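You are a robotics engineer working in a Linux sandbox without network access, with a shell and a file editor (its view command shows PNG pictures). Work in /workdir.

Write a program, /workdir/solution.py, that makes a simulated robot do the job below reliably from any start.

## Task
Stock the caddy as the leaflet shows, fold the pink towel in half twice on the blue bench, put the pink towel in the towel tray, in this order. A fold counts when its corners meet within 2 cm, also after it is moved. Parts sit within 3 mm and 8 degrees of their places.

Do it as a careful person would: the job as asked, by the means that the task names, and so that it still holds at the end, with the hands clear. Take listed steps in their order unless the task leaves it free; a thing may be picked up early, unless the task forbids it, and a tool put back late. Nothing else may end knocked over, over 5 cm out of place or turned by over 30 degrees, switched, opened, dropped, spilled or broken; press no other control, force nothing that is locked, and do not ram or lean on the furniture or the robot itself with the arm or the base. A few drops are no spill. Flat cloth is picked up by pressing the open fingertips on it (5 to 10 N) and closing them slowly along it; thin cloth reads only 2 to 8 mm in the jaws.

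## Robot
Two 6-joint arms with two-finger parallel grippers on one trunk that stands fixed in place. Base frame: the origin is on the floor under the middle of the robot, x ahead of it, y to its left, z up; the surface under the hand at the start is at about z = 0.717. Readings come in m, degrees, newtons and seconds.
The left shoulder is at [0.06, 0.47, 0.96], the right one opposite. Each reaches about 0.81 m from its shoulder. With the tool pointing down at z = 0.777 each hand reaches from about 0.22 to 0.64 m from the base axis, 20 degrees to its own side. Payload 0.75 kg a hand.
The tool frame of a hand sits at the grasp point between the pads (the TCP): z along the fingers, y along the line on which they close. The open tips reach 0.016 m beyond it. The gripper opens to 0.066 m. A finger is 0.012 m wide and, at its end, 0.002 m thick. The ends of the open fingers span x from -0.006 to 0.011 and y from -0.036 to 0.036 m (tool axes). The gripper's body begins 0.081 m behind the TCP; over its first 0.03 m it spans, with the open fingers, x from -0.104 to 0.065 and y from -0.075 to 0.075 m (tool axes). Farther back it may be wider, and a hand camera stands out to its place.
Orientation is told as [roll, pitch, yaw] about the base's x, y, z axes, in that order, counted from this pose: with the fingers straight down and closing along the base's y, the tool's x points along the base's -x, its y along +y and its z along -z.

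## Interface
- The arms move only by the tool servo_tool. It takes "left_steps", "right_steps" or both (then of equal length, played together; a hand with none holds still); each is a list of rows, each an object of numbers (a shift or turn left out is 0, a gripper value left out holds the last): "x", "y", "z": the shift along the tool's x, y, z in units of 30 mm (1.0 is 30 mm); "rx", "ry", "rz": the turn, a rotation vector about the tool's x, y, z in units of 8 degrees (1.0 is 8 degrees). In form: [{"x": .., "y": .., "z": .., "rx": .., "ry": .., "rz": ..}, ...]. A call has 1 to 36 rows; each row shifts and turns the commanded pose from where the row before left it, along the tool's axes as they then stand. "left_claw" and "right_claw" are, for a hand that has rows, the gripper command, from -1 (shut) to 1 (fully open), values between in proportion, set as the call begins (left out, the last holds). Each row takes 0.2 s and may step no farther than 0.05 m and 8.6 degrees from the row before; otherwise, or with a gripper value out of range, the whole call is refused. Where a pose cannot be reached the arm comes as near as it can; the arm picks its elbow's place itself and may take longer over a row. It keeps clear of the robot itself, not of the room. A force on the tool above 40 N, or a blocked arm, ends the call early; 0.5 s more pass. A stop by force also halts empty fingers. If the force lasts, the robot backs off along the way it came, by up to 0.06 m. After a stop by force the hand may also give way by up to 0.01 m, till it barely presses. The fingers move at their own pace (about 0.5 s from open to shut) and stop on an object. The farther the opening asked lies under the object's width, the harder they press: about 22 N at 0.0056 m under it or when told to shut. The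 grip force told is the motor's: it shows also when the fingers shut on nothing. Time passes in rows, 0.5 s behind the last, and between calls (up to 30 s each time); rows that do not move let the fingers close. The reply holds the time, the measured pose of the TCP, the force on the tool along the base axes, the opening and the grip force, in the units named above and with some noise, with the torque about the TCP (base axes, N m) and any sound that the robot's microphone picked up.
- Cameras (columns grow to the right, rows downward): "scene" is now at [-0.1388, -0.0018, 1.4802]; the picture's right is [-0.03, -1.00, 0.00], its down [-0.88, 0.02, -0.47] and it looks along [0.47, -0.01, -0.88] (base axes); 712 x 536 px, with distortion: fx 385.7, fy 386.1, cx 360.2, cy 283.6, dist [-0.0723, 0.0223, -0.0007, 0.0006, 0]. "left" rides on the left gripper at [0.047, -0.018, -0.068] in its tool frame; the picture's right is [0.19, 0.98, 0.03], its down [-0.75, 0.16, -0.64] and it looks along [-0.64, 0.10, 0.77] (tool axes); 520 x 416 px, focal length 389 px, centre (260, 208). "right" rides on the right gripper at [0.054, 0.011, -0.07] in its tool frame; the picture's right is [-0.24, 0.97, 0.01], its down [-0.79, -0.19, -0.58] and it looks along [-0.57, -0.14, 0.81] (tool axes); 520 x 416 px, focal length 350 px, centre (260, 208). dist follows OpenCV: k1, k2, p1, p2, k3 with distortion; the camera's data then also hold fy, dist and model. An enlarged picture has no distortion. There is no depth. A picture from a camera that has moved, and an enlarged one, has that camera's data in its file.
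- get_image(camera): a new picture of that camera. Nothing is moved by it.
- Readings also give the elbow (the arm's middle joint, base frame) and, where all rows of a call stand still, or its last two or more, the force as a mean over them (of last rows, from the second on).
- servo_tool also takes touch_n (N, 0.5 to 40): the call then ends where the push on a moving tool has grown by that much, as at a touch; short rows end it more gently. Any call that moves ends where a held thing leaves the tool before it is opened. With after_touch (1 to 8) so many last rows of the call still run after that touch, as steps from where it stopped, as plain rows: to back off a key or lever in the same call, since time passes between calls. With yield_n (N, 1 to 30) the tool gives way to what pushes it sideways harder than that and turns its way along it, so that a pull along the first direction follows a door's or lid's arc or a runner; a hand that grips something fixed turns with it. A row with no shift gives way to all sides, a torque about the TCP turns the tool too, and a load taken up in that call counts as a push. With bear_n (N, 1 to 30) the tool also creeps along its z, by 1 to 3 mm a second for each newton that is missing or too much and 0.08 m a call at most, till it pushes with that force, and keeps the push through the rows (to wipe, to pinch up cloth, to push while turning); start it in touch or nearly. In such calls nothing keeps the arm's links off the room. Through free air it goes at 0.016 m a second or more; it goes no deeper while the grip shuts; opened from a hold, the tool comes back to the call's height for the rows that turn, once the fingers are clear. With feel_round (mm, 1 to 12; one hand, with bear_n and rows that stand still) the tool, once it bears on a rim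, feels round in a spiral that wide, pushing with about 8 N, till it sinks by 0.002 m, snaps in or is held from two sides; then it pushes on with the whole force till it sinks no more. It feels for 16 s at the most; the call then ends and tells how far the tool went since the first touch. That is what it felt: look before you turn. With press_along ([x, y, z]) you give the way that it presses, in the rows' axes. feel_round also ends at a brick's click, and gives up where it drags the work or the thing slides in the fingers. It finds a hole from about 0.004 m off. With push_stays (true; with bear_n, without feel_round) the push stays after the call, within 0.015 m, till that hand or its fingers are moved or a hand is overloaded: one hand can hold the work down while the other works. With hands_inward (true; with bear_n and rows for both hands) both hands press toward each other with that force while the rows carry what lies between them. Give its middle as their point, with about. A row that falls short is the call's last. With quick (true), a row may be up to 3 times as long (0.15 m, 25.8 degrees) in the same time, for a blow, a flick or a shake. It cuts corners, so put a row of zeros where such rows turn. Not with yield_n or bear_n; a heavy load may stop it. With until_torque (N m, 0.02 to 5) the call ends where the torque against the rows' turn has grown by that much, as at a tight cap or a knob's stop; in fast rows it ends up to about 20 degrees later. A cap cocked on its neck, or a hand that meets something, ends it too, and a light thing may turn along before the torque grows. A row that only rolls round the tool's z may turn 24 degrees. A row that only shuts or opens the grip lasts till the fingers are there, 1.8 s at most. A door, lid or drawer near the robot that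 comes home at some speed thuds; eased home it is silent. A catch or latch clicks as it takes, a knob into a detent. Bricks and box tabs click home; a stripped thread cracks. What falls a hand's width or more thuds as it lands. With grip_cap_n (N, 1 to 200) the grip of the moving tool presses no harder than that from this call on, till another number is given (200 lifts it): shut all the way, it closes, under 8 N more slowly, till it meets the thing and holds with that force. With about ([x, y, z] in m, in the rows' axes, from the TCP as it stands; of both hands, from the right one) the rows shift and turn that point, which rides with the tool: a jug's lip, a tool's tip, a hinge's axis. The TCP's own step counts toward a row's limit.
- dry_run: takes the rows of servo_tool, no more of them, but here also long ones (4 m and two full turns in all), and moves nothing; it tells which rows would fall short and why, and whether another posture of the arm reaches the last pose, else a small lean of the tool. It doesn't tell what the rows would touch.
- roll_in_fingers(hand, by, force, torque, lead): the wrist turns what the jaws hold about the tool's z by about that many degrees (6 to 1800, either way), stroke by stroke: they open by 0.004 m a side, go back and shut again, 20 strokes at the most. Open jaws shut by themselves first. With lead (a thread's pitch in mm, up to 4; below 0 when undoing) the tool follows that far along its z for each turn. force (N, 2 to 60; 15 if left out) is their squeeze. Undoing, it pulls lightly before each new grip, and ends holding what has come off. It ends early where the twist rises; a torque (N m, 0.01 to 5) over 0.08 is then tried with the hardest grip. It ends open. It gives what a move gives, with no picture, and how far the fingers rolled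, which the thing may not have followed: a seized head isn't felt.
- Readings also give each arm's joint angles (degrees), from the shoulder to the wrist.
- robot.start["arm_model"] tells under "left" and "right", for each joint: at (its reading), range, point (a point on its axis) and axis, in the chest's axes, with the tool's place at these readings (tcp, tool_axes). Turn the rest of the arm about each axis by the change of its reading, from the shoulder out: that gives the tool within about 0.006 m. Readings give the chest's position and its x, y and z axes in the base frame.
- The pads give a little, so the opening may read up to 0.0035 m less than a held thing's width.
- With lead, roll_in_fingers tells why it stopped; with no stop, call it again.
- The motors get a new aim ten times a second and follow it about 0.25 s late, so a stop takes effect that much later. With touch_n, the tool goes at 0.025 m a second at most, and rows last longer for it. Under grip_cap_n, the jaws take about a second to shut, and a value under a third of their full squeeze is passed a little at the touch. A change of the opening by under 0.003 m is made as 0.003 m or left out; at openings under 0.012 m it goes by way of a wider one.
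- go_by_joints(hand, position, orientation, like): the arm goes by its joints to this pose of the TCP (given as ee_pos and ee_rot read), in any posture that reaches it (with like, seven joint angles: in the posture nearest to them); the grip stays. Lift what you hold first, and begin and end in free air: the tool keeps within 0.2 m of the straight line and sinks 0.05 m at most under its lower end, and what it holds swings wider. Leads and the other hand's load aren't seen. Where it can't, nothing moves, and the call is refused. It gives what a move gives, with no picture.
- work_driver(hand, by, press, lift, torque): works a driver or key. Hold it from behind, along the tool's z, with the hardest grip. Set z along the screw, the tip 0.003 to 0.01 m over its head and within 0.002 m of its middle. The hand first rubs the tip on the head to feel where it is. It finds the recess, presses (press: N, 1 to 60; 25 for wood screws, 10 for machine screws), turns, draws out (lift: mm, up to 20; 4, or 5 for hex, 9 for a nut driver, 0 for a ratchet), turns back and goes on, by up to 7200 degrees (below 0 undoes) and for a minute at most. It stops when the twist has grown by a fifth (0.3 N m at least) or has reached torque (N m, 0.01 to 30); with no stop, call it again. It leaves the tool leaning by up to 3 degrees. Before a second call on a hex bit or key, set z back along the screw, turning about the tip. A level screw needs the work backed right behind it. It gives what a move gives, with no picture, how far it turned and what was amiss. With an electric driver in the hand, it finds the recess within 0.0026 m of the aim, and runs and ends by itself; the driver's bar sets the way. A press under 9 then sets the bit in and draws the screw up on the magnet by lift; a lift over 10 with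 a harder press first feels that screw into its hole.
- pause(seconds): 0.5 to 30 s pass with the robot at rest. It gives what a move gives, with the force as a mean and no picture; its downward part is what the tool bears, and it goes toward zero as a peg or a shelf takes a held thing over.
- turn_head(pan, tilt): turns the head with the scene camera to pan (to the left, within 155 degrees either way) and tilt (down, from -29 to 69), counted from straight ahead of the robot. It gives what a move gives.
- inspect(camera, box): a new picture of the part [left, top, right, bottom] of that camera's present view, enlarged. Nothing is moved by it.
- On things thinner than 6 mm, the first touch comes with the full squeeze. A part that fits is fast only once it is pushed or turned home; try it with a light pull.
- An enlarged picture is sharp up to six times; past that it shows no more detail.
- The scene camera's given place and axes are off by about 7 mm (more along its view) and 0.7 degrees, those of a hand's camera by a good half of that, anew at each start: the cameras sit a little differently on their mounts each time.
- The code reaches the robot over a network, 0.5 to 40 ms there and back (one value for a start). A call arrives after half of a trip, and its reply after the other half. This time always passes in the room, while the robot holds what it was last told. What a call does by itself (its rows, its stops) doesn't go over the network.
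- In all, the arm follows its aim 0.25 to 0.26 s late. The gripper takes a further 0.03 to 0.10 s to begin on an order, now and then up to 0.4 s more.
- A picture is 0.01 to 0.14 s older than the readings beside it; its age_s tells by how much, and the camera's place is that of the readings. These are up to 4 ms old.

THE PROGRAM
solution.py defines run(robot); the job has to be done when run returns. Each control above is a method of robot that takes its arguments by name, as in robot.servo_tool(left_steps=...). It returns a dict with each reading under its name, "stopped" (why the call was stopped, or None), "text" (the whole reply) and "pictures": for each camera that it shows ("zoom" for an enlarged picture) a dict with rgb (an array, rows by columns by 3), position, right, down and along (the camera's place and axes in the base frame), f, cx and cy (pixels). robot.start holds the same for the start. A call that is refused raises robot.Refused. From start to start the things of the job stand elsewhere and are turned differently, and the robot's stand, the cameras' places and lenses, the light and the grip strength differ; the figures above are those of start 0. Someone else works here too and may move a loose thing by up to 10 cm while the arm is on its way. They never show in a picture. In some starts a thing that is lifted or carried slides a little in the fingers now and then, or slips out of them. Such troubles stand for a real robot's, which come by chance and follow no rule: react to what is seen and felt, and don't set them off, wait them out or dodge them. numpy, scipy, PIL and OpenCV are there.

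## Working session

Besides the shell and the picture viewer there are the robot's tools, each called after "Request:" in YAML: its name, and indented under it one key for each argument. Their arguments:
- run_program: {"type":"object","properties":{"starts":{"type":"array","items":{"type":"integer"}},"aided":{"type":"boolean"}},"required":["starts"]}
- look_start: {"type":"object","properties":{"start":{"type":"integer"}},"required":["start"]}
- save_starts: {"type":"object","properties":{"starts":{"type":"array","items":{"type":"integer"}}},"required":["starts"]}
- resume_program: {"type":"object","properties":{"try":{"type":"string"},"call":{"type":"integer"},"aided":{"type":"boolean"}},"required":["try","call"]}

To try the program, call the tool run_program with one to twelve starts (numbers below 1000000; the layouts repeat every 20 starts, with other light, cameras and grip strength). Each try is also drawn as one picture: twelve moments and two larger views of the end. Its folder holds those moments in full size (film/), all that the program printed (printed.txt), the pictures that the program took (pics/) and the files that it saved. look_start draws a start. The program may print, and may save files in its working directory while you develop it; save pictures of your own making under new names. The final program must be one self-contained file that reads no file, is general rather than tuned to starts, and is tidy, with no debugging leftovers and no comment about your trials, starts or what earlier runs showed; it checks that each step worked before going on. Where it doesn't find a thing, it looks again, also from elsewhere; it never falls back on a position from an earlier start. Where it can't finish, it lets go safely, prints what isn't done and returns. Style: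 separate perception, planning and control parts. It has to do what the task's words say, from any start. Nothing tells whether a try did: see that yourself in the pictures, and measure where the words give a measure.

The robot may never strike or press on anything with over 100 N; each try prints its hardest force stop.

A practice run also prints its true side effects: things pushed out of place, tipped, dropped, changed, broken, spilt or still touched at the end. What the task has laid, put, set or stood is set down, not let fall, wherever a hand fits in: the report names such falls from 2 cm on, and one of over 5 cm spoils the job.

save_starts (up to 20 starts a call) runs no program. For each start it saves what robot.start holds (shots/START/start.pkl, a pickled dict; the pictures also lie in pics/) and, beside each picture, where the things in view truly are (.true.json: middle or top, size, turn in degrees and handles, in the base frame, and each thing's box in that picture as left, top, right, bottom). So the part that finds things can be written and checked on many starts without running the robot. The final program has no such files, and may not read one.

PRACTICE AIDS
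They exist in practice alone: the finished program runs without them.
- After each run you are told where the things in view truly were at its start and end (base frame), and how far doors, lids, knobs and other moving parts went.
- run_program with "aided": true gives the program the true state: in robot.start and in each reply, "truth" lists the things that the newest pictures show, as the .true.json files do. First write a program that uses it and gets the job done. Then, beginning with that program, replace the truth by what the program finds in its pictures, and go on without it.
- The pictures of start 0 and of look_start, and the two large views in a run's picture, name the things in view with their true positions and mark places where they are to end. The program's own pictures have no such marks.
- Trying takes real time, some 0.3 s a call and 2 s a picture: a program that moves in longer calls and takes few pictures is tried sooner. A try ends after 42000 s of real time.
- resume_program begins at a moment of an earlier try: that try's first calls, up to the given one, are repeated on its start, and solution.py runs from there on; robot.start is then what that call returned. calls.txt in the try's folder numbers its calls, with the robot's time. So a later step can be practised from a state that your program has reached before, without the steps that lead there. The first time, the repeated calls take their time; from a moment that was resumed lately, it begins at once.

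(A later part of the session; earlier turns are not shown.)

```bash
cd /workdir; python3 - <<'E'
import json,pickle,numpy as np,cv2
np.set_printoptions(precision=3,suppress=True,linewidth=200)
S={}
tiles=[]
col={'mouthwash beaker':(255,80,0),'polish tub':(0,180,0),'brushing timer':(0,0,255),'microbrush tube':(0,220,220),'mixing pot':(160,0,120),'varnish bottle':(0,130,255),'floss dispenser':(120,120,120)}
for i in range(20):
    things=[]
    for c in ('scene','left','right'):
        for t in json.load(open(f'/workdir/shots/{i}/pics/000_{c}.true.json'))['things']:
            t.pop('box',None)
            if t not in things: things.append(t)
    im=np.full((380,400,3),255,np.uint8)
    P=lambda x,y:(int((0.62-y)*800),int((0.68-x)*800))
    items=[t for t in things if t['name'] in col]
    for t in things:
        if 'size' in t: S.setdefault(t['name'],set()).add(tuple(t['size']))
        if t['name'] in col and t['name']!='floss dispenser':
            cv2.circle(im,P(*t['centre'][:2]),int(t['size'][0]*400),col[t['name']],-1)
        elif 'centre' in t and 'size' in t:
            a=np.radians(t['yaw']);R=np.array([[np.cos(a),-np.sin(a)],[np.sin(a),np.cos(a)]])
            pts=[P(*(np.array(t['centre'][:2])+R@(np.array(t['size'][:2])/2*s))) for s in([1,1],[1,-1],[-1,-1],[-1,1])]
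            cv2.polylines(im,[np.array(pts)],True,(0,0,0),1)
    g=min(np.hypot(*(np.array(a['centre'][:2])-b['centre'][:2]))-a['size'][0]/2-b['size'][0]/2 for a in items for b in items if a is not b)
    cv2.putText(im,f'{i} n={len(items)} gap={g:.3f}',(5,15),0,0.5,(0,0,0))
    tiles.append(im)
for k,v in S.items(): print(k,sorted(v))
cv2.imwrite('tmp/lay.png',np.vstack([np.hstack(tiles[i*5:i*5+5]) for i in range(4)]))
E
```

```text
mouthwash beaker [(0.047, 0.047, 0.067), (0.047, 0.047, 0.068), (0.048, 0.048, 0.069), (0.048, 0.048, 0.07), (0.049, 0.049, 0.07), (0.05, 0.05, 0.072), (0.051, 0.051, 0.074), (0.052, 0.052, 0.074), (0.052, 0.052, 0.075), (0.053, 0.053, 0.076), (0.053, 0.053, 0.077), (0.054, 0.054, 0.077), (0.054, 0.054, 0.078)]
polish tub [(0.037, 0.037, 0.039), (0.038, 0.038, 0.04), (0.039, 0.039, 0.041), (0.04, 0.04, 0.042), (0.041, 0.041, 0.043), (0.042, 0.042, 0.044), (0.042, 0.042, 0.045), (0.043, 0.043, 0.045)]
brushing timer [(0.027, 0.027, 0.065), (0.027, 0.027, 0.066), (0.028, 0.028, 0.066), (0.028, 0.028, 0.067), (0.028, 0.028, 0.068), (0.029, 0.029, 0.07), (0.03, 0.03, 0.072), (0.03, 0.03, 0.073), (0.03, 0.03, 0.074), (0.031, 0.031, 0.074), (0.031, 0.031, 0.075), (0.031, 0.031, 0.076)]
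microbrush tube [(0.021, 0.021, 0.06), (0.021, 0.021, 0.061), (0.021, 0.021, 0.062), (0.022, 0.022, 0.064), (0.023, 0.023, 0.066), (0.023, 0.023, 0.067), (0.023, 0.023, 0.068), (0.024, 0.024, 0.068), (0.024, 0.024, 0.069)]
mixing pot [(0.03, 0.03, 0.034), (0.031, 0.031, 0.035), (0.032, 0.032, 0.036), (0.033, 0.033, 0.037), (0.033, 0.033, 0.038), (0.034, 0.034, 0.038), (0.034, 0.034, 0.039), (0.035, 0.035, 0.039)]
varnish bottle [(0.023, 0.023, 0.056), (0.024, 0.024, 0.057), (0.024, 0.024, 0.058), (0.025, 0.025, 0.06), (0.026, 0.026, 0.062), (0.026, 0.026, 0.063), (0.027, 0.027, 0.064), (0.027, 0.027, 0.065)]
floss dispenser [(0.037, 0.017, 0.043), (0.038, 0.017, 0.044), (0.039, 0.017, 0.045), (0.04, 0.018, 0.046), (0.041, 0.019, 0.047), (0.041, 0.019, 0.048), (0.042, 0.019, 0.048), (0.042, 0.019, 0.049), (0.043, 0.019, 0.049), (0.043, 0.019, 0.05)]
blue bench [(0.92, 0.68)]
towel tray [(0.2, 0.2), (0.207, 0.207), (0.208, 0.208), (0.209, 0.209), (0.209, 0.209, 0.02), (0.21, 0.21), (0.21, 0.21, 0.021), (0.213, 0.213, 0.021), (0.214, 0.214), (0.216, 0.216, 0.021), (0.217, 0.217, 0.021), (0.218, 0.218), (0.218, 0.218, 0.019), (0.218, 0.218, 0.021), (0.219, 0.219), (0.22, 0.22), (0.22, 0.22, 0.021), (0.224, 0.224, 0.021), (0.225, 0.225), (0.226, 0.226), (0.227, 0.227, 0.021), (0.228, 0.228), (0.228, 0.228, 0.02), (0.229, 0.229, 0.022), (0.23, 0.23), (0.233, 0.233), (0.237, 0.237, 0.02), (0.237, 0.237, 0.021), (0.238, 0.238, 0.022), (0.241, 0.241, 0.019)]
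hygiene set-up board [(0.231, 0.368, 0.009), (0.232, 0.378, 0.008), (0.234, 0.365, 0.008), (0.235, 0.364, 0.008), (0.238, 0.384, 0.009), (0.243, 0.34, 0.008), (0.246, 0.379, 0.008), (0.248, 0.373, 0.008), (0.249, 0.338, 0.008), (0.25, 0.339, 0.008), (0.251, 0.336, 0.009), (0.254, 0.38, 0.008), (0.255, 0.335, 0.008), (0.255, 0.338, 0.008), (0.258, 0.356, 0.009), (0.258, 0.384, 0.008), (0.263, 0.346, 0.009), (0.263, 0.359, 0.008), (0.266, 0.341, 0.008), (0.267, 0.341, 0.007)]
hygiene caddy [(0.215, 0.112, 0.022), (0.218, 0.114, 0.023), (0.219, 0.114, 0.023), (0.223, 0.116, 0.023), (0.223, 0.117, 0.023), (0.229, 0.119, 0.024), (0.229, 0.12, 0.024), (0.231, 0.12, 0.024), (0.231, 0.121, 0.024), (0.232, 0.121, 0.024), (0.237, 0.123, 0.025), (0.238, 0.124, 0.025), (0.241, 0.125, 0.025), (0.242, 0.126, 0.025), (0.244, 0.127, 0.025), (0.246, 0.128, 0.026), (0.247, 0.129, 0.026), (0.248, 0.13, 0.026)]
caddy leaflet [(0.404, 0.185, 0.255), (0.414, 0.19, 0.261), (0.444, 0.204, 0.281)]
```

View /workdir/tmp/lay.png

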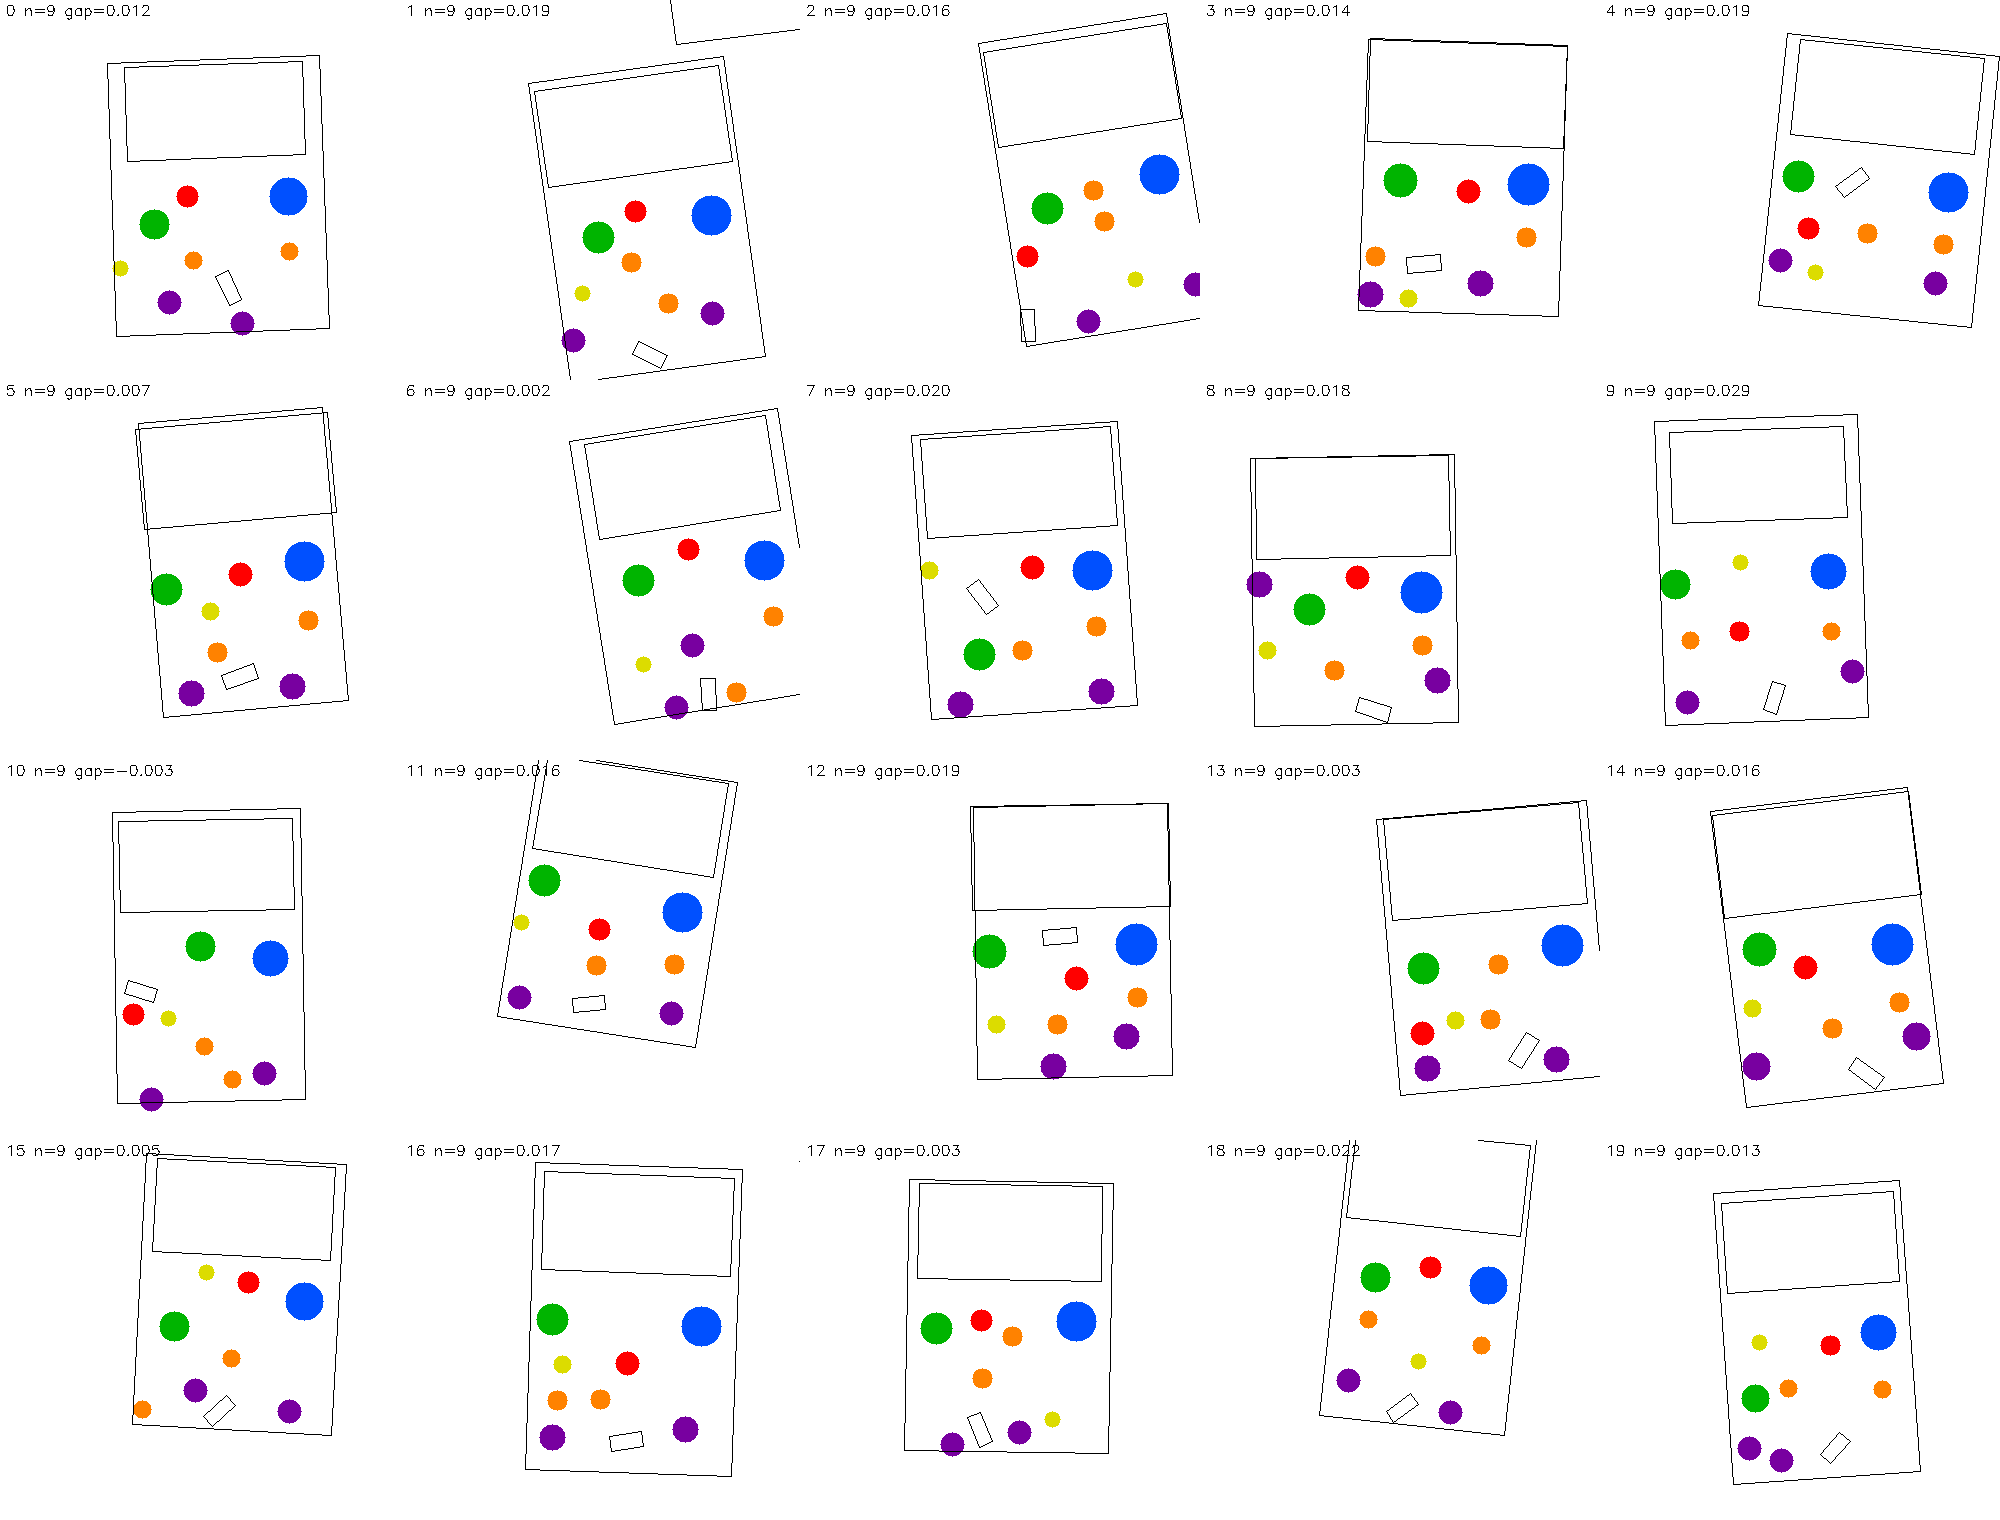

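```bash
cd /workdir; cat > solution.py <<'E'
import numpy as np, pickle, time
from scipy.spatial.transform import Rotation as Rot
R0=np.diag([-1.,1,-1])
def rmat(rpy): return Rot.from_euler('xyz',rpy,degrees=True).as_matrix()@R0
LOG=[]
def rows(p0,R0_,p1,R1,step=0.03,ang=7):
    rv=Rot.from_matrix(R0_.T@R1).as_rotvec()
    n=int(max(1,np.ceil(np.linalg.norm(p1-p0)/step),np.ceil(np.degrees(np.linalg.norm(rv))/ang)))
    out=[];R=R0_
    for i in range(n):
        d=R.T@(p1-p0)/n/0.03;r=np.degrees(rv)/n/8
        out.append(dict(x=d[0],y=d[1],z=d[2],rx=r[0],ry=r[1],rz=r[2]))
        R=R@Rot.from_rotvec(rv/n).as_matrix()
    return [{k:float(v) for k,v in o.items()} for o in out]
def run(robot):
    st=[robot.start]
    def mv(h,p,rpy,**k):
        s=st[0]
        r=robot.servo_tool(**{h+'_steps':rows(np.array(s[h+'_ee_pos']),rmat(s[h+'_ee_rot']),np.array(p),rmat(rpy))},**k)
        print('MOVE',h,p,rpy);print(r['text'],list(r['pictures']));st[0]=r;LOG.append(r)
    def pic(c,box=None):
        r=robot.get_image(camera=c) if box is None else robot.inspect(camera=c,box=box)
        print(r['text'],list(r),{k:{a:(b if a!='rgb' else b.shape) for a,b in v.items()} for k,v in r['pictures'].items()});LOG.append(r)
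    mv('right',[0.35,-0.35,1.0],[0,0,0])
    pic('scene',[230,10,420,155])
    pic('scene',[235,30,330,100])
    pic('scene',[320,30,415,100])
    pic('scene',[330,90,415,155])
    pic('scene',[120,160,290,295])
    mv('left',[0.40,0.35,1.0],[0,0,0])
    pic('left')
    mv('left',[0.40,0.35,1.0],[0,35,0])
    pic('left')
    pic('left',[0,0,520,416])
    pic('left',[130,104,390,312])
    mv('left',[0.40,0.35,1.0],[0,35,0],left_claw=-1)
    pic('left')
    mv('left',[0.40,0.35,0.85],[0,0,0],left_claw=1)
    pic('left')
    print(robot.pause(seconds=1)['text'])
    print(robot.dry_run(left_steps=[dict(x=-10)]))
    print(LOG[-1].get('truth'))
    pickle.dump(LOG,open('log.pkl','wb'))
E
```

```text
(no output)
```

Request:
run_program:
  starts: [0]
  aided: true

```text
start 0: the program ran to its end; ended at 11 s after 18 calls; force stops 0; side effects: none; picture: runs/003_start0/film.png
truly, at the start (base frame, m): mouthwash beaker middle [0.434, 0.26, 0.76], turned -88.0 degrees; polish tub middle [0.4, 0.427, 0.746], turned 99.0 degrees; brushing timer middle [0.434, 0.386, 0.76], turned 143.0 degrees; microbrush tube middle [0.345, 0.469, 0.757], turned -87.0 degrees; mixing pot middle [0.302, 0.408, 0.743], turned -8.0 degrees; mixing pot middle [0.276, 0.317, 0.743], turned 96.0 degrees; varnish bottle middle [0.354, 0.378, 0.755], turned -130.0 degrees; varnish bottle middle [0.366, 0.258, 0.755], turned -88.0 degrees; floss dispenser middle [0.32, 0.334, 0.748], turned 26.0 degrees; pink towel middle [0.467, 0.018, 0.72], its own corners [[0.307, 0.171, 0.72], [0.315, -0.131, 0.721], [0.619, -0.129, 0.72], [0.611, 0.174, 0.72]], 100% lying open; blue bench top [0.592, 0.018, 0.717], turned -88.0 degrees; towel tray top [0.433, -0.288, 0.721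], turned -81.0 degrees; hygiene set-up board middle [0.435, 0.347, 0.721], turned -88.0 degrees; hygiene caddy middle [0.541, 0.351, 0.737], turned -88.0 degrees; towel tray middle [0.433, -0.288, 0.728], turned -81.0 degrees
truly, at the end (base frame, m): mouthwash beaker middle [0.434, 0.26, 0.76], turned -88.0 degrees; polish tub middle [0.4, 0.427, 0.746], turned 99.0 degrees; brushing timer middle [0.434, 0.386, 0.76], turned 143.0 degrees; microbrush tube middle [0.345, 0.469, 0.757], turned -87.0 degrees; mixing pot middle [0.302, 0.408, 0.743], turned -8.0 degrees; mixing pot middle [0.276, 0.317, 0.743], turned 96.0 degrees; varnish bottle middle [0.354, 0.378, 0.755], turned -130.0 degrees; varnish bottle middle [0.366, 0.258, 0.755], turned -88.0 degrees; floss dispenser middle [0.32, 0.334, 0.748], turned 26.0 degrees; pink towel middle [0.467, 0.018, 0.72], its own corners [[0.307, 0.171, 0.72], [0.315, -0.131, 0.721], [0.619, -0.129, 0.72], [0.611, 0.174, 0.72]], 100% lying open; blue bench top [0.592, 0.018, 0.717], turned -88.0 degrees; towel tray top [0.433, -0.288, 0.721], turned -81.0 degrees; hygiene set-up board middle [0.435, 0.347, 0.721], turned -88.0 degrees; hygiene caddy middle [0.541, 0.351, 0.737], turned -88.0 degrees; towel tray middle [0.433, -0.288, 0.728], turned -81.0 degrees
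.541, 0.351, 0.737], 'size': [0.223, 0.117, 0.023], 'yaw': -88.0, 'tilt': 0, 'foot_top_z': [0.725, 0.749]}, {'name': 'towel tray', 'centre': [0.433, -0.288, 0.728], 'size': [0.216, 0.216, 0.021], 'yaw': -81.0, 'tilt': 0, 'foot_top_z': [0.717, 0.738]}], 'pictures': {}}
[{'name': 'mouthwash beaker', 'centre': [0.434, 0.26, 0.76], 'size': [0.049, 0.049, 0.07], 'yaw': -88.0, 'tilt': 0, 'foot_top_z': [0.726, 0.795]}, {'name': 'polish tub', 'centre': [0.4, 0.427, 0.746], 'size': [0.039, 0.039, 0.041], 'yaw': 99.0, 'tilt': 0, 'foot_top_z': [0.726, 0.766]}, {'name': 'brushing timer', 'centre': [0.434, 0.386, 0.76], 'size': [0.028, 0.028, 0.068], 'yaw': 143.0, 'tilt': 0, 'foot_top_z': [0.726, 0.793]}, {'name': 'microbrush tube', 'centre': [0.345, 0.469, 0.757], 'size': [0.021, 0.021, 0.062], 'yaw': -87.0, 'tilt': 0, 'foot_top_z': [0.726, 0.788]}, {'name': 'mixing pot', 'centre': [0.302, 0.408, 0.743], 'size': [0.031, 0.031, 0.035], 'yaw': -8.0, 'tilt': 0, 'foot_top_z': [0.726, 0.76]}, {'name': 'mixing pot', 'centre': [0.276, 0.317, 0.743], 'size': [0.031, 0.031, 0.035], 'yaw': 96.0, 'tilt': 0, 'foot_top_z': [0.726, 0.76]}, {'name': 'varnish bottle', 'centre': [0.354, 0.378, 0.755], 'size': [0.024, 0.024, 0.058], 'yaw': -130.0, 'tilt': 0, 'foot_top_z': [0.726, 0.784]}, {'name': 'varnish bottle', 'centre': [0.366, 0.258, 0.755], 'size': [0.024, 0.024, 0.058], 'yaw': -88.0, 'tilt': 0, 'foot_top_z': [0.726, 0.784]}, {'name': 'floss dispenser', 'centre': [0.32, 0.334, 0.748], 'size': [0.039, 0.017, 0.045], 'yaw': 26.0, 'tilt': 0, 'foot_top_z': [0.726, 0.77]}, {'name': 'pink towel', 'centre': [0.467, 0.018, 0.72], 'corners': [[0.315, -0.131, 0.721], [0.619, -0.129, 0.72], [0.611, 0.174, 0.72], [0.307, 0.171, 0.72]], 'top_z': 0.723, 'own_corners': [[0.307, 0.171, 0.72], [0.315, -0.131,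 0.721], [0.619, -0.129, 0.72], [0.611, 0.174, 0.72]], 'lies_open': 1.0}, {'name': 'blue bench', 'top': [0.592, 0.018, 0.717], 'size': [0.92, 0.68], 'yaw': -88.0}, {'name': 'towel tray', 'top': [0.433, -0.288, 0.721], 'size': [0.207, 0.207], 'yaw': -81.0}, {'name': 'hygiene set-up board', 'centre': [0.435, 0.347, 0.721], 'size': [0.266, 0.341, 0.008], 'yaw': -88.0, 'tilt': 0, 'foot_top_z': [0.717, 0.726]}, {'name': 'hygiene caddy', 'centre': [0.541, 0.351, 0.737], 'size': [0.223, 0.117, 0.023], 'yaw': -88.0, 'tilt': 0, 'foot_top_z': [0.725, 0.749]}, {'name': 'towel tray', 'centre': [0.433, -0.288, 0.728], 'size': [0.216, 0.216, 0.021], 'yaw': -81.0, 'tilt': 0, 'foot_top_z': [0.717, 0.738]}]
```

```bash
cd /workdir/runs/003_start0; ls . pics film; cat calls.txt | cut -c1-200; cut -c1-420 printed.txt | grep -v -e chest -e elbow | head -120
```

```text
.:
calls.txt
film
film.png
log.pkl
pics
printed.txt
solution.py

film:
00_0s.png
01_0s.png
02_0s.png
03_6s.png
04_6s.png
05_6s.png
06_6s.png
07_6s.png
08_6s.png
09_11s.png
10_11s.png
11_11s.png

pics:
000_left.json
000_left.png
000_right.json
000_right.png
000_scene.json
000_scene.png
002_zoom.json
002_zoom.png
003_zoom.json
003_zoom.png
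004_zoom.json
004_zoom.png
005_zoom.json
005_zoom.png
006_zoom.json
006_zoom.png
008_left.json
008_left.png
011_left.json
011_left.png
012_zoom.json
012_zoom.png
013_zoom.json
013_zoom.png
015_left.json
015_left.png
017_left.json
017_left.png
1 3.0 s servo_tool
2 3.0 s inspect
3 3.0 s inspect
4 3.1 s inspect
5 3.1 s inspect
6 3.1 s inspect
7 4.3 s servo_tool
8 4.3 s get_image
9 5.9 s servo_tool
10 5.9 s get_image
11 5.9 s inspect
12 6.0 s inspect
13 7.2 s servo_tool
14 7.2 s get_image
15 9.0 s servo_tool
16 9.0 s get_image
17 10.5 s pause
18 10.6 s dry_run
MOVE right [0.35, -0.35, 1.0] [0, 0, 0]
t: 3.0
left_ee_pos: [0.3378, 0.3384, 1.0276]
left_ee_rot: [0.5, 0.7, -0.2]
left_force: [0.1, 0.2, 1.0]
left_torque: [0.06, 0.04, -0.01]
left_finger_gap: 0.066
left_grip_force: 0.0
left_joint angles: [25.4, -8.8, 0.0, 106.2, -0.1, 83.6, 25.2]
right_ee_pos: [0.3514, -0.3465, 0.9959]
right_ee_rot: [0.9, 0.2, 0.0]
right_force: [1.3, 1.1, 0.7]
right_torque: [0.03, -0.04, -0.03]
right_finger_gap: 0.066
right_grip_force: 0.1
right_joint angles: [22.4, -6.7, 0.0, 110.1, 0.9, 76.5, 22.2]
right joints allow a turn about the tool's z of: [150.0, -190.0]
head pan, tilt: [-1.5, 61.9] []
3.49 times; it has an f, cx and cy of its own ['stopped', 'text', '3.49 times; it has an f, cx and cy of its own', 'truth', 'pictures'] {'zoom': {'position': array([-0.1388, -0.0018,  1.4802]), 'right': array([-0.0269, -0.9996,  0.    ]), 'down': array([-0.8818,  0.0238, -0.471 ]), 'along': array([ 0.4708, -0.0127, -0.8821]), 'f': 1346.2, 'cx': 484.8, 'cy': 990.6, 'age_s': 0.086, 'rgb': (539, 712, 3)}}
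7.12 times; it has an f, cx and cy of its own ['stopped', 'text', '7.12 times; it has an f, cx and cy of its own', 'truth', 'pictures'] {'zoom': {'position': array([-0.1388, -0.0018,  1.4802]), 'right': array([-0.0269, -0.9996,  0.    ]), 'down': array([-0.8818,  0.0238, -0.471 ]), 'along': array([ 0.4708, -0.0127, -0.8821]), 'f': 2745.0, 'cx': 926.9, 'cy': 1864.4, 'age_s': 0.102, 'rgb': (539, 712, 3)}}
7.23 times; it has an f, cx and cy of its own ['stopped', 'text', '7.23 times; it has an f, cx and cy of its own', 'truth', 'pictures'] {'zoom': {'position': array([-0.1388, -0.0018,  1.4802]), 'right': array([-0.0269, -0.9996,  0.    ]), 'down': array([-0.8818,  0.0238, -0.471 ]), 'along': array([ 0.4708, -0.0127, -0.8821]), 'f': 2787.9, 'cx': 302.5, 'cy': 1883.8, 'age_s': 0.099, 'rgb': (539, 712, 3)}}
7.99 times; it has an f, cx and cy of its own ['stopped', 'text', '7.99 times; it has an f, cx and cy of its own', 'truth', 'pictures'] {'zoom': {'position': array([-0.1388, -0.0018,  1.4802]), 'right': array([-0.0269, -0.9996,  0.    ]), 'down': array([-0.8818,  0.0238, -0.471 ]), 'along': array([ 0.4708, -0.0127, -0.8821]), 'f': 3080.4, 'cx': 256.5, 'cy': 1572.0, 'age_s': 0.106, 'rgb': (539, 712, 3)}}
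3.87 times; it has an f, cx and cy of its own ['stopped', 'text', '3.87 times; it has an f, cx and cy of its own', 'truth', 'pictures'] {'zoom': {'position': array([-0.1388, -0.0018,  1.4802]), 'right': array([-0.0269, -0.9996,  0.    ]), 'down': array([-0.8818,  0.0238, -0.471 ]), 'along': array([ 0.4708, -0.0127, -0.8821]), 'f': 1492.6, 'cx': 972.6, 'cy': 492.9, 'age_s': 0.113, 'rgb': (539, 712, 3)}}
MOVE left [0.4, 0.35, 1.0] [0, 0, 0]
t: 4.3
left_ee_pos: [0.3982, 0.3496, 0.9999]
left_ee_rot: [0.1, 0.6, 0.1]
left_force: [-2.5, 0.4, -0.3]
left_torque: [0.04, 0.02, 0.0]
left_finger_gap: 0.066
left_grip_force: 0.1
left_joint angles: [19.5, 1.4, 0.0, 99.9, 0.1, 79.4, 19.5]
right_ee_pos: [0.3507, -0.3464, 0.9961]
right_ee_rot: [0.9, 0.2, 0.0]
right_force: [2.2, 1.3, 0.5]
right_torque: [0.02, -0.03, -0.05]
right_finger_gap: 0.066
right_grip_force: 0.0
right_joint angles: [22.4, -6.8, 0.0, 110.1, 1.0, 76.6, 22.1]
left joints allow a turn about the tool's z of: [190.0, -150.0]
head pan, tilt: [-1.5, 61.9] []
taken ['stopped', 'text', 'taken', 'truth', 'pictures'] {'left': {'position': array([0.3525, 0.3314, 1.0697]), 'right': array([-0.1873,  0.982 , -0.0249]), 'down': array([0.7568, 0.1605, 0.6336]), 'along': array([ 0.6261,  0.0999, -0.7733]), 'f': 389.4, 'cx': 260.0, 'cy': 208.0, 'age_s': 0.091, 'rgb': (416, 520, 3)}}
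MOVE left [0.4, 0.35, 1.0] [0, 35, 0]
t: 5.9
left_ee_pos: [0.4012, 0.3496, 1.0005]
left_ee_rot: [-0.1, 34.2, -0.1]
left_force: [-3.1, 1.0, -0.8]
left_torque: [0.03, -0.03, 0.0]
left_finger_gap: 0.066
left_grip_force: 0.1
left_joint angles: [14.8, 23.2, 0.0, 75.8, 9.1, 114.1, 15.9]
right_ee_pos: [0.3507, -0.3464, 0.9961]
right_ee_rot: [1.0, 0.2, 0.0]
right_force: [2.3, 1.8, 0.2]
right_torque: [0.0, -0.01, -0.01]
right_finger_gap: 0.066
right_grip_force: 0.0
right_joint angles: [22.4, -6.8, 0.0, 110.1, 1.0, 76.6, 22.1]
left joints allow a turn about the tool's z of: [190.0, -160.0]
head pan, tilt: [-1.5, 61.9] []
taken ['stopped', 'text', 'taken', 'truth', 'pictures'] {'left': {'position': array([0.4014, 0.3318, 1.0842]), 'right': array([-0.1681,  0.9826,  0.0789]), 'down': array([0.9814, 0.1593, 0.1075]), 'along': array([ 0.093 ,  0.0955, -0.9911]), 'f': 389.4, 'cx': 260.0, 'cy': 208.0, 'age_s': 0.092, 'rgb': (416, 520, 3)}}
1.00 times; it has an f, cx and cy of its own ['stopped', 'text', '1.00 times; it has an f, cx and cy of its own', 'truth', 'pictures'] {'zoom': {'position': array([0.4015, 0.3317, 1.0843]), 'right': array([-0.168 ,  0.9827,  0.0787]), 'down': array([0.9815, 0.1592, 0.1066]), 'along': array([ 0.0921,  0.0952, -0.9912]), 'f': 389.4, 'cx': 260.0, 'cy': 208.0, 'age_s': 0.098, 'rgb': (416, 520, 3)}}
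2.00 times; it has an f, cx and cy of its own ['stopped', 'text', '2.00 times; it has an f, cx and cy of its own', 'truth', 'pictures'] {'zoom': {'position': array([0.4016, 0.3317, 1.0843]), 'right': array([-0.1679,  0.9827,  0.0787]), 'down': array([0.9815, 0.1592, 0.1062]), 'along': array([ 0.0918,  0.0951, -0.9912]), 'f': 778.9, 'cx': 260.0, 'cy': 208.0, 'age_s': 0.095, 'rgb': (416, 520, 3)}}
MOVE left [0.4, 0.35, 1.0] [0, 35, 0]
t: 7.2
left_ee_pos: [0.4, 0.3498, 1.0008]
left_ee_rot: [-0.1, 35.2, -0.2]
left_force: [-1.7, 0.9, -0.2]
left_torque: [0.06, -0.09, 0.01]
left_finger_gap: 0.0
left_grip_force: 15.7
left_joint angles: [14.8, 23.6, 0.0, 75.5, 9.3, 115.0, 15.9]
right_ee_pos: [0.3507, -0.3464, 0.9961]
right_ee_rot: [1.0, 0.2, 0.0]
right_force: [1.8, 2.1, -0.4]
right_torque: [0.06, -0.05, -0.08]
right_finger_gap: 0.066
right_grip_force: 0.0
right_joint angles: [22.4, -6.8, 0.0, 110.1, 1.0, 76.6, 22.1]
left joints allow a turn about the tool's z of: [190.0, -160.0]
head pan, tilt: [-1.5, 61.9] []
taken ['stopped', 'text', 'taken', 'truth', 'pictures'] {'left': {'position': array([0.4017, 0.3316, 1.0841]), 'right': array([-0.1649,  0.9828,  0.0827]), 'down': array([0.9833, 0.1573, 0.0919]), 'along': array([ 0.0774,  0.0964, -0.9924]), 'f': 389.4, 'cx': 260.0, 'cy': 208.0, 'age_s': 0.115, 'rgb': (416, 520, 3)}}
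MOVE left [0.4, 0.35, 0.85] [0, 0, 0]
t: 9.0
left_ee_pos: [0.4022, 0.351, 0.8489]
left_ee_rot: [-0.1, 1.2, 0.0]
left_force: [3.5, -0.9, -0.9]
left_torque: [-0.02, 0.0, -0.05]
left_finger_gap: 0.0656
left_grip_force: 0.1
left_joint angles: [18.9, 14.4, 0.0, 114.3, 0.6, 52.6, 18.5]
right_ee_pos: [0.3507, -0.3464, 0.9962]
right_ee_rot: [1.0, 0.2, 0.0]
right_force: [2.3, 0.7, 0.4]
right_torque: [0.02, -0.03, -0.03]
right_finger_gap: 0.066
right_grip_force: 0.2
right_joint angles: [22.4, -6.8, 0.0, 110.1, 1.0, 76.6, 22.1]
left joints allow a turn about the tool's z of: [190.0, -150.0]
head pan, tilt: [-1.5, 61.9] []
taken ['stopped', 'text', 'taken', 'truth', 'pictures'] {'left': {'position': array([0.3572, 0.333 , 0.919 ]), 'right': array([-0.186 ,  0.9822, -0.0257]), 'down': array([0.7633, 0.1609, 0.6258]), 'along': array([ 0.6188,  0.0968, -0.7796]), 'f': 389.4, 'cx': 260.0, 'cy': 208.0, 'age_s': 0.093, 'rgb': (416, 520, 3)}}
t: 10.5
left_ee_pos: [0.4024, 0.3512, 0.8486]
left_ee_rot: [-0.1, 1.0, 0.0]
left_force: [2.2, -1.2, -2.0]
left_mean force: [2.69, -0.52, -0.86]
left_torque: [0.0, 0.04, -0.02]
left_finger_gap: 0.0656
left_grip_force: 0.1
left_joint angles: [18.9, 14.3, 0.0, 114.4, 0.5, 52.3, 18.5]
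right_ee_pos: [0.3507, -0.3464, 0.9962]
right_ee_rot: [1.0, 0.2, 0.0]
right_force: [2.2, 1.4, 0.4]
right_mean force: [2.42, 1.42, 0.63]
right_torque: [0.01, -0.03, -0.05]
right_finger_gap: 0.066
right_grip_force: 0.1
right_joint angles: [22.4, -6.8, 0.0, 110.1, 1.0, 76.6, 22.1]
head pan, tilt: [-1.5, 61.9]
{'stopped': None, 'text': 'left hand would fall short: row 1 (row 1: joint 2 at its end (1 is at the shoulder); short by 0.059 m and 0.0 degrees; no clear posture reaches the last pose from here; it does with the tool turned by [0.0, -30.0, 0.0] degrees about the base axes)', 'left hand would fall short': 'row 1 (row 1: joint 2 at its end (1 is at the shoulder); short by 0.059 m and 0.0 degrees; no clear posture reac
```

```bash
cd /workdir; cat > mont.py <<'E'
import sys,cv2,numpy as np
def mont(ims,cols,out,w=None,labels=None):
    ims=[cv2.imread(i) if isinstance(i,str) else i for i in ims]
    if w: ims=[cv2.resize(i,(w,int(i.shape[0]*w/i.shape[1])),interpolation=cv2.INTER_AREA) for i in ims]
    H=max(i.shape[0] for i in ims);W=max(i.shape[1] for i in ims)
    rows=-(-len(ims)//cols);M=np.zeros((rows*H,cols*W,3),np.uint8)
    for k,i in enumerate(ims):
        y,x=k//cols*H,k%cols*W
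        M[y:y+i.shape[0],x:x+i.shape[1]]=i
        if labels: cv2.putText(M,labels[k],(x+3,y+14),0,0.5,(0,255,255),1)
    cv2.imwrite(out,M)
if __name__=='__main__':
    f=sys.argv[4:]
    mont(f,int(sys.argv[2]),sys.argv[1],int(sys.argv[3]) or None,[x.split('/')[-1][:-4] for x in f])
E
cd runs/003_start0/pics; python3 /workdir/mont.py /workdir/tmp/a.png 2 0 002_zoom.png 003_zoom.png 004_zoom.png 006_zoom.png;  python3 /workdir/mont.py /workdir/tmp/b.png 3 0 008_left.png 011_left.png 012_zoom.png 013_zoom.png 015_left.png 017_left.png
```

```text
(no output)
```

View /workdir/tmp/a.png

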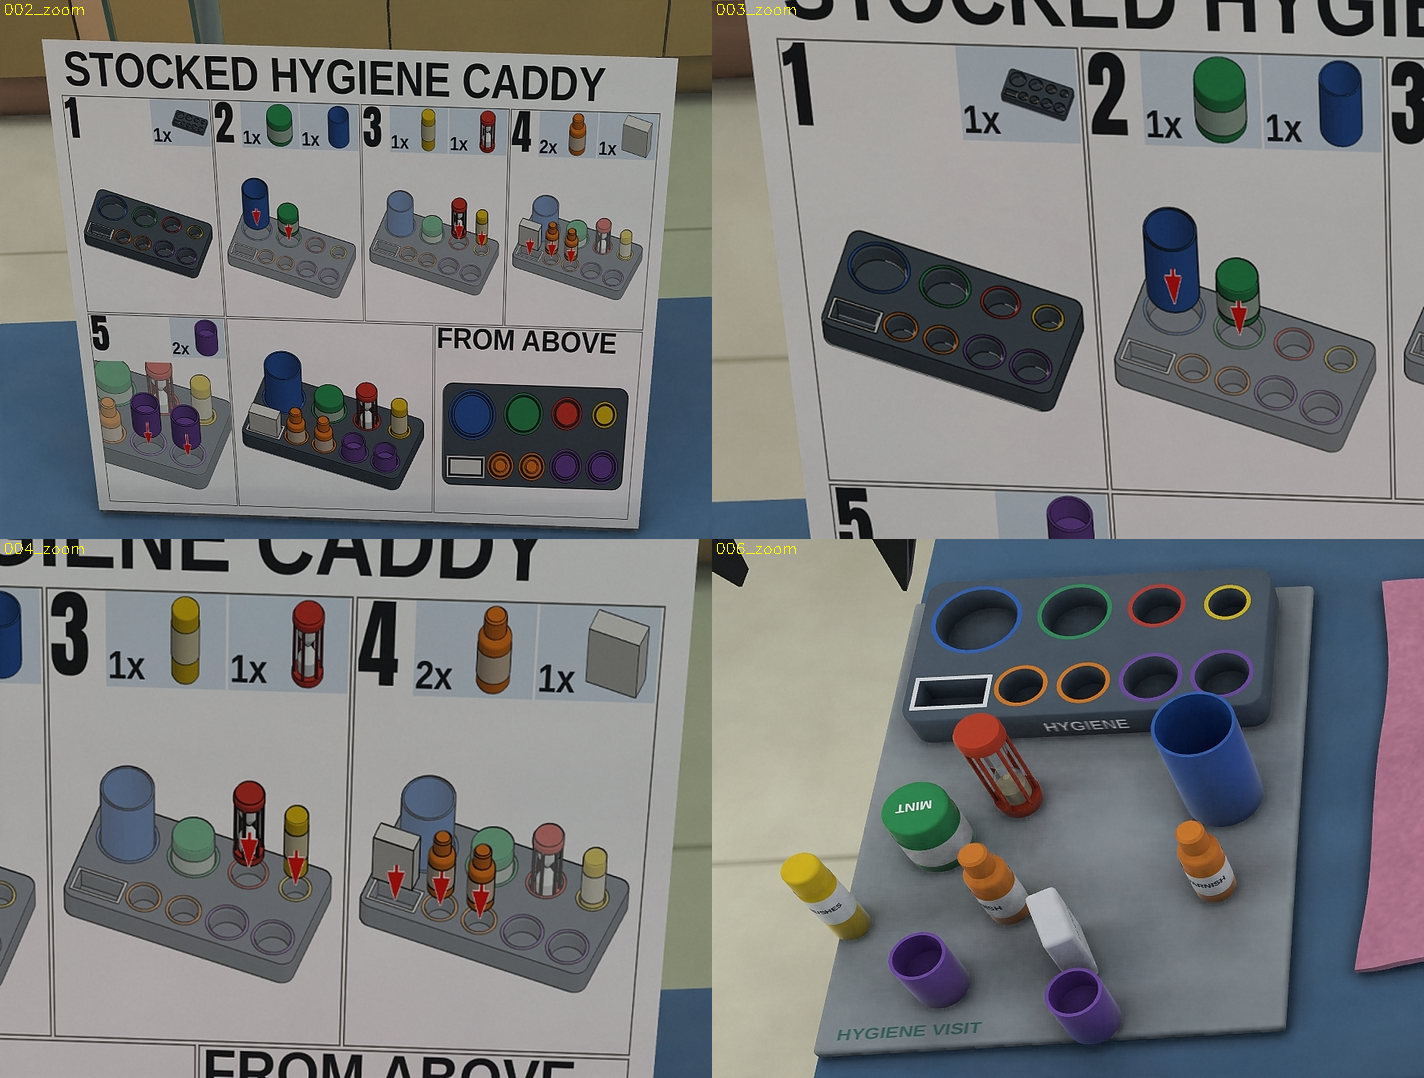

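View /workdir/tmp/b.png

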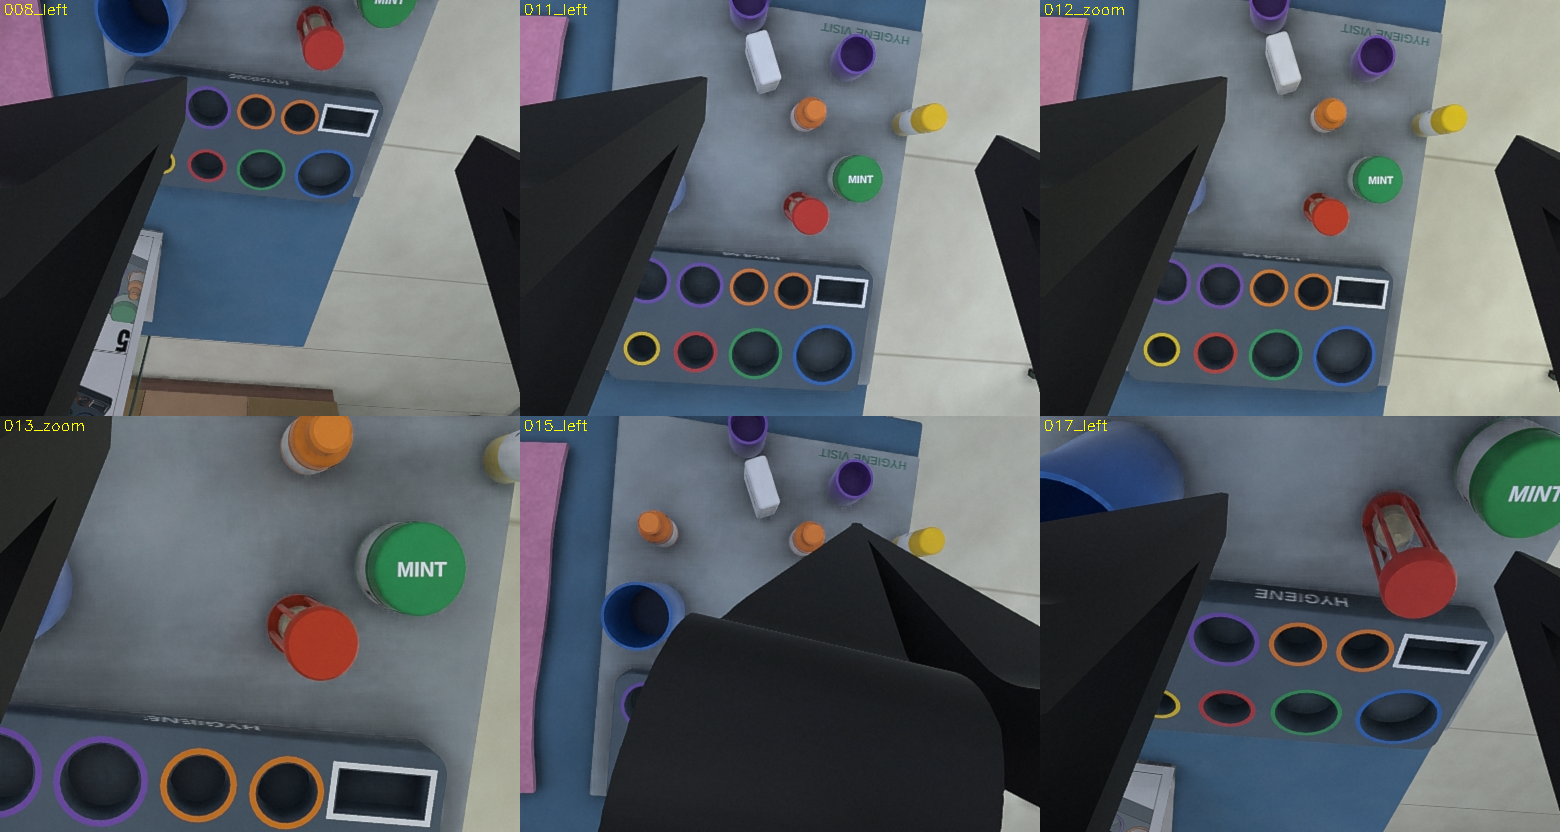

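```bash
cd /workdir; cat > dev.py <<'E'
import json,pickle,numpy as np,cv2
from scipy.spatial.transform import Rotation as Rot
from mont import mont
np.set_printoptions(precision=4,suppress=True,linewidth=200)
def start(i): return pickle.load(open(f'/workdir/shots/{i}/start.pkl','rb'))
def truth(i):
    T={}
    for c in ('scene','left','right'):
        for t in json.load(open(f'/workdir/shots/{i}/pics/000_{c}.true.json'))['things']:
            t.pop('box',None)
            if t not in T.get(t['name'],[]): T.setdefault(t['name'],[]).append(t)
    return T
def rmat(rpy): return Rot.from_euler('xyz',rpy,degrees=True).as_matrix()@np.diag([-1.,1,-1])
def proj(p,X):
    R=np.array([p['right'],p['down'],p['along']]);c=(np.asarray(X)-p['position'])@R.T
    x,y=c[...,0]/c[...,2],c[...,1]/c[...,2]
    if 'dist' in p:
        k1,k2,p1,p2,k3=p['dist'];r=x*x+y*y;g=1+k1*r+k2*r*r+k3*r**3
        x,y=x*g+2*p1*x*y+p2*(r+2*x*x),y*g+p1*(r+2*y*y)+2*p2*x*y
    return np.stack([p['f']*x+p['cx'],p.get('fy',p['f'])*y+p['cy']],-1)
E
python3 - <<'E'
from dev import *
ims=[];lf=[]
for i in range(20):
    s=start(i);T=truth(i)
    o=''
    for h in('left','right'):
        p=s['pictures'][h];R=rmat(s[h+'_ee_rot'])
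        o+=f" {np.round(R.T@(p['position']-s[h+'_ee_pos']),3)} {np.round(R.T@p['along'],2)} {np.round(R.T@p['right'],2)}"
    print(i,o,s['pictures']['scene'].get('model'),T.get('caddy leaflet',[{}])[0].get('centre'))
    ims.append(s['pictures']['left']['rgb'][:,:,::-1].copy())
    b=T['blue bench'][0];a=np.radians(b['yaw']+90);f=np.array([np.cos(a),np.sin(a),0]);l=np.array([-f[1],f[0],0])
    u,v=np.meshgrid(np.linspace(.3,-.3,400),np.linspace(.33,-.02,233))
    X=np.array(b['top'])+f*0.12+u[...,None]*l+v[...,None]*(f*0.5+np.array([0,0,.866]))
    q=proj(s['pictures']['scene'],X).astype(np.float32)
    lf.append(cv2.remap(s['pictures']['scene']['rgb'],q[...,0],q[...,1],cv2.INTER_CUBIC)[:,:,::-1].copy())
mont(ims,5,'tmp/a.png',360,[str(i) for i in range(20)]);mont(lf,4,'tmp/b.png',None,[str(i) for i in range(20)])
E
```

```text
0  [ 0.047 -0.018 -0.069] [-0.63  0.1   0.77] [0.19 0.98 0.03] [ 0.055  0.011 -0.07 ] [-0.56 -0.14  0.81] [-0.24  0.97  0.01] radial None
1  [ 0.053 -0.02  -0.072] [-0.65  0.13  0.75] [0.3  0.95 0.09] [ 0.044  0.018 -0.067] [-0.59 -0.09  0.8 ] [-0.17  0.98 -0.02] radial [0.744, 0.081, 0.844]
2  [ 0.053 -0.02  -0.073] [-0.57  0.08  0.82] [0.25 0.97 0.07] [ 0.055  0.01  -0.068] [-0.6  -0.14  0.79] [-0.28  0.96 -0.05] radial None
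3  [ 0.052 -0.017 -0.068] [-0.55  0.15  0.82] [ 0.23  0.97 -0.02] [ 0.045  0.015 -0.067] [-0.61 -0.22  0.76] [-0.36  0.93 -0.02] radial None
4  [ 0.046 -0.01  -0.07 ] [-0.6   0.21  0.77] [ 0.27  0.96 -0.05] [ 0.054  0.009 -0.071] [-0.59 -0.12  0.8 ] [-0.16  0.99  0.03] radial [0.74, -0.134, 0.849]
5  [ 0.05  -0.017 -0.068] [-0.52  0.17  0.84] [0.33 0.94 0.02] [ 0.052  0.014 -0.069] [-0.64 -0.16  0.75] [-0.2   0.98  0.04] radial None
6  [ 0.05  -0.016 -0.068] [-0.58  0.11  0.81] [ 0.17  0.99 -0.02] [ 0.053  0.012 -0.066] [-0.54 -0.2   0.82] [-0.36  0.93 -0.01] radial None
7  [ 0.048 -0.018 -0.073] [-0.51  0.18  0.84] [0.34 0.94 0.01] [ 0.054  0.019 -0.072] [-0.51 -0.15  0.85] [-0.3   0.95 -0.01] radial None
8  [ 0.05  -0.009 -0.073] [-0.58  0.08  0.81] [0.22 0.97 0.06] [ 0.052  0.019 -0.066] [-0.51 -0.13  0.85] [-0.29  0.96 -0.02] radial None
9  [ 0.042 -0.018 -0.068] [-0.63  0.11  0.77] [0.25 0.97 0.07] [ 0.051  0.012 -0.067] [-0.56 -0.1   0.82] [-0.15  0.99  0.03] radial None
10  [ 0.051 -0.02  -0.071] [-0.52  0.09  0.85] [0.26 0.96 0.06] [ 0.054  0.015 -0.07 ] [-0.6  -0.11  0.79] [-0.3   0.95 -0.1 ] radial None
11  [ 0.05  -0.017 -0.072] [-0.53  0.14  0.84] [ 0.26  0.97 -0.  ] [ 0.057  0.02  -0.071] [-0.56 -0.19  0.8 ] [-0.28  0.96  0.03] radial None
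12  [ 0.045 -0.018 -0.071] [-0.54  0.16  0.83] [ 0.28  0.96 -0.01] [ 0.05   0.011 -0.07 ] [-0.51 -0.19  0.84] [-0.26  0.96  0.06] radial None
13  [ 0.052 -0.02  -0.067] [-0.55  0.21  0.81] [ 0.3   0.95 -0.05] [ 0.054  0.02  -0.072] [-0.53 -0.19  0.83] [-0.2   0.98  0.09] radial None
14  [ 0.05  -0.018 -0.068] [-0.52  0.12  0.84] [ 0.22  0.97 -0.01] [ 0.048  0.017 -0.071] [-0.55 -0.14  0.83] [-0.25  0.97 -0.  ] radial None
15  [ 0.047 -0.011 -0.068] [-0.59  0.2   0.78] [ 0.26  0.96 -0.04] [ 0.047  0.017 -0.068] [-0.56 -0.08  0.83] [-0.14  0.99  0.  ] radial None
16  [ 0.051 -0.016 -0.068] [-0.55  0.21  0.81] [ 0.29  0.96 -0.05] [ 0.048  0.018 -0.066] [-0.53 -0.11  0.84] [-0.2   0.98  0.  ] radial [0.743, -0.106, 0.862]
17  [ 0.05  -0.008 -0.072] [-0.53  0.13  0.84] [ 0.24  0.97 -0.01] [ 0.049  0.016 -0.07 ] [-0.52 -0.13  0.85] [-0.33  0.94 -0.06] radial None
18  [ 0.047 -0.012 -0.073] [-0.56  0.19  0.8 ] [0.33 0.94 0.  ] [ 0.046  0.018 -0.067] [-0.62 -0.09  0.78] [-0.16  0.99 -0.01] radial None
19  [ 0.051 -0.016 -0.072] [-0.64  0.14  0.76] [ 0.18  0.98 -0.04] [ 0.045  0.014 -0.066] [-0.59 -0.2   0.78] [-0.21  0.97  0.09] radial None
```

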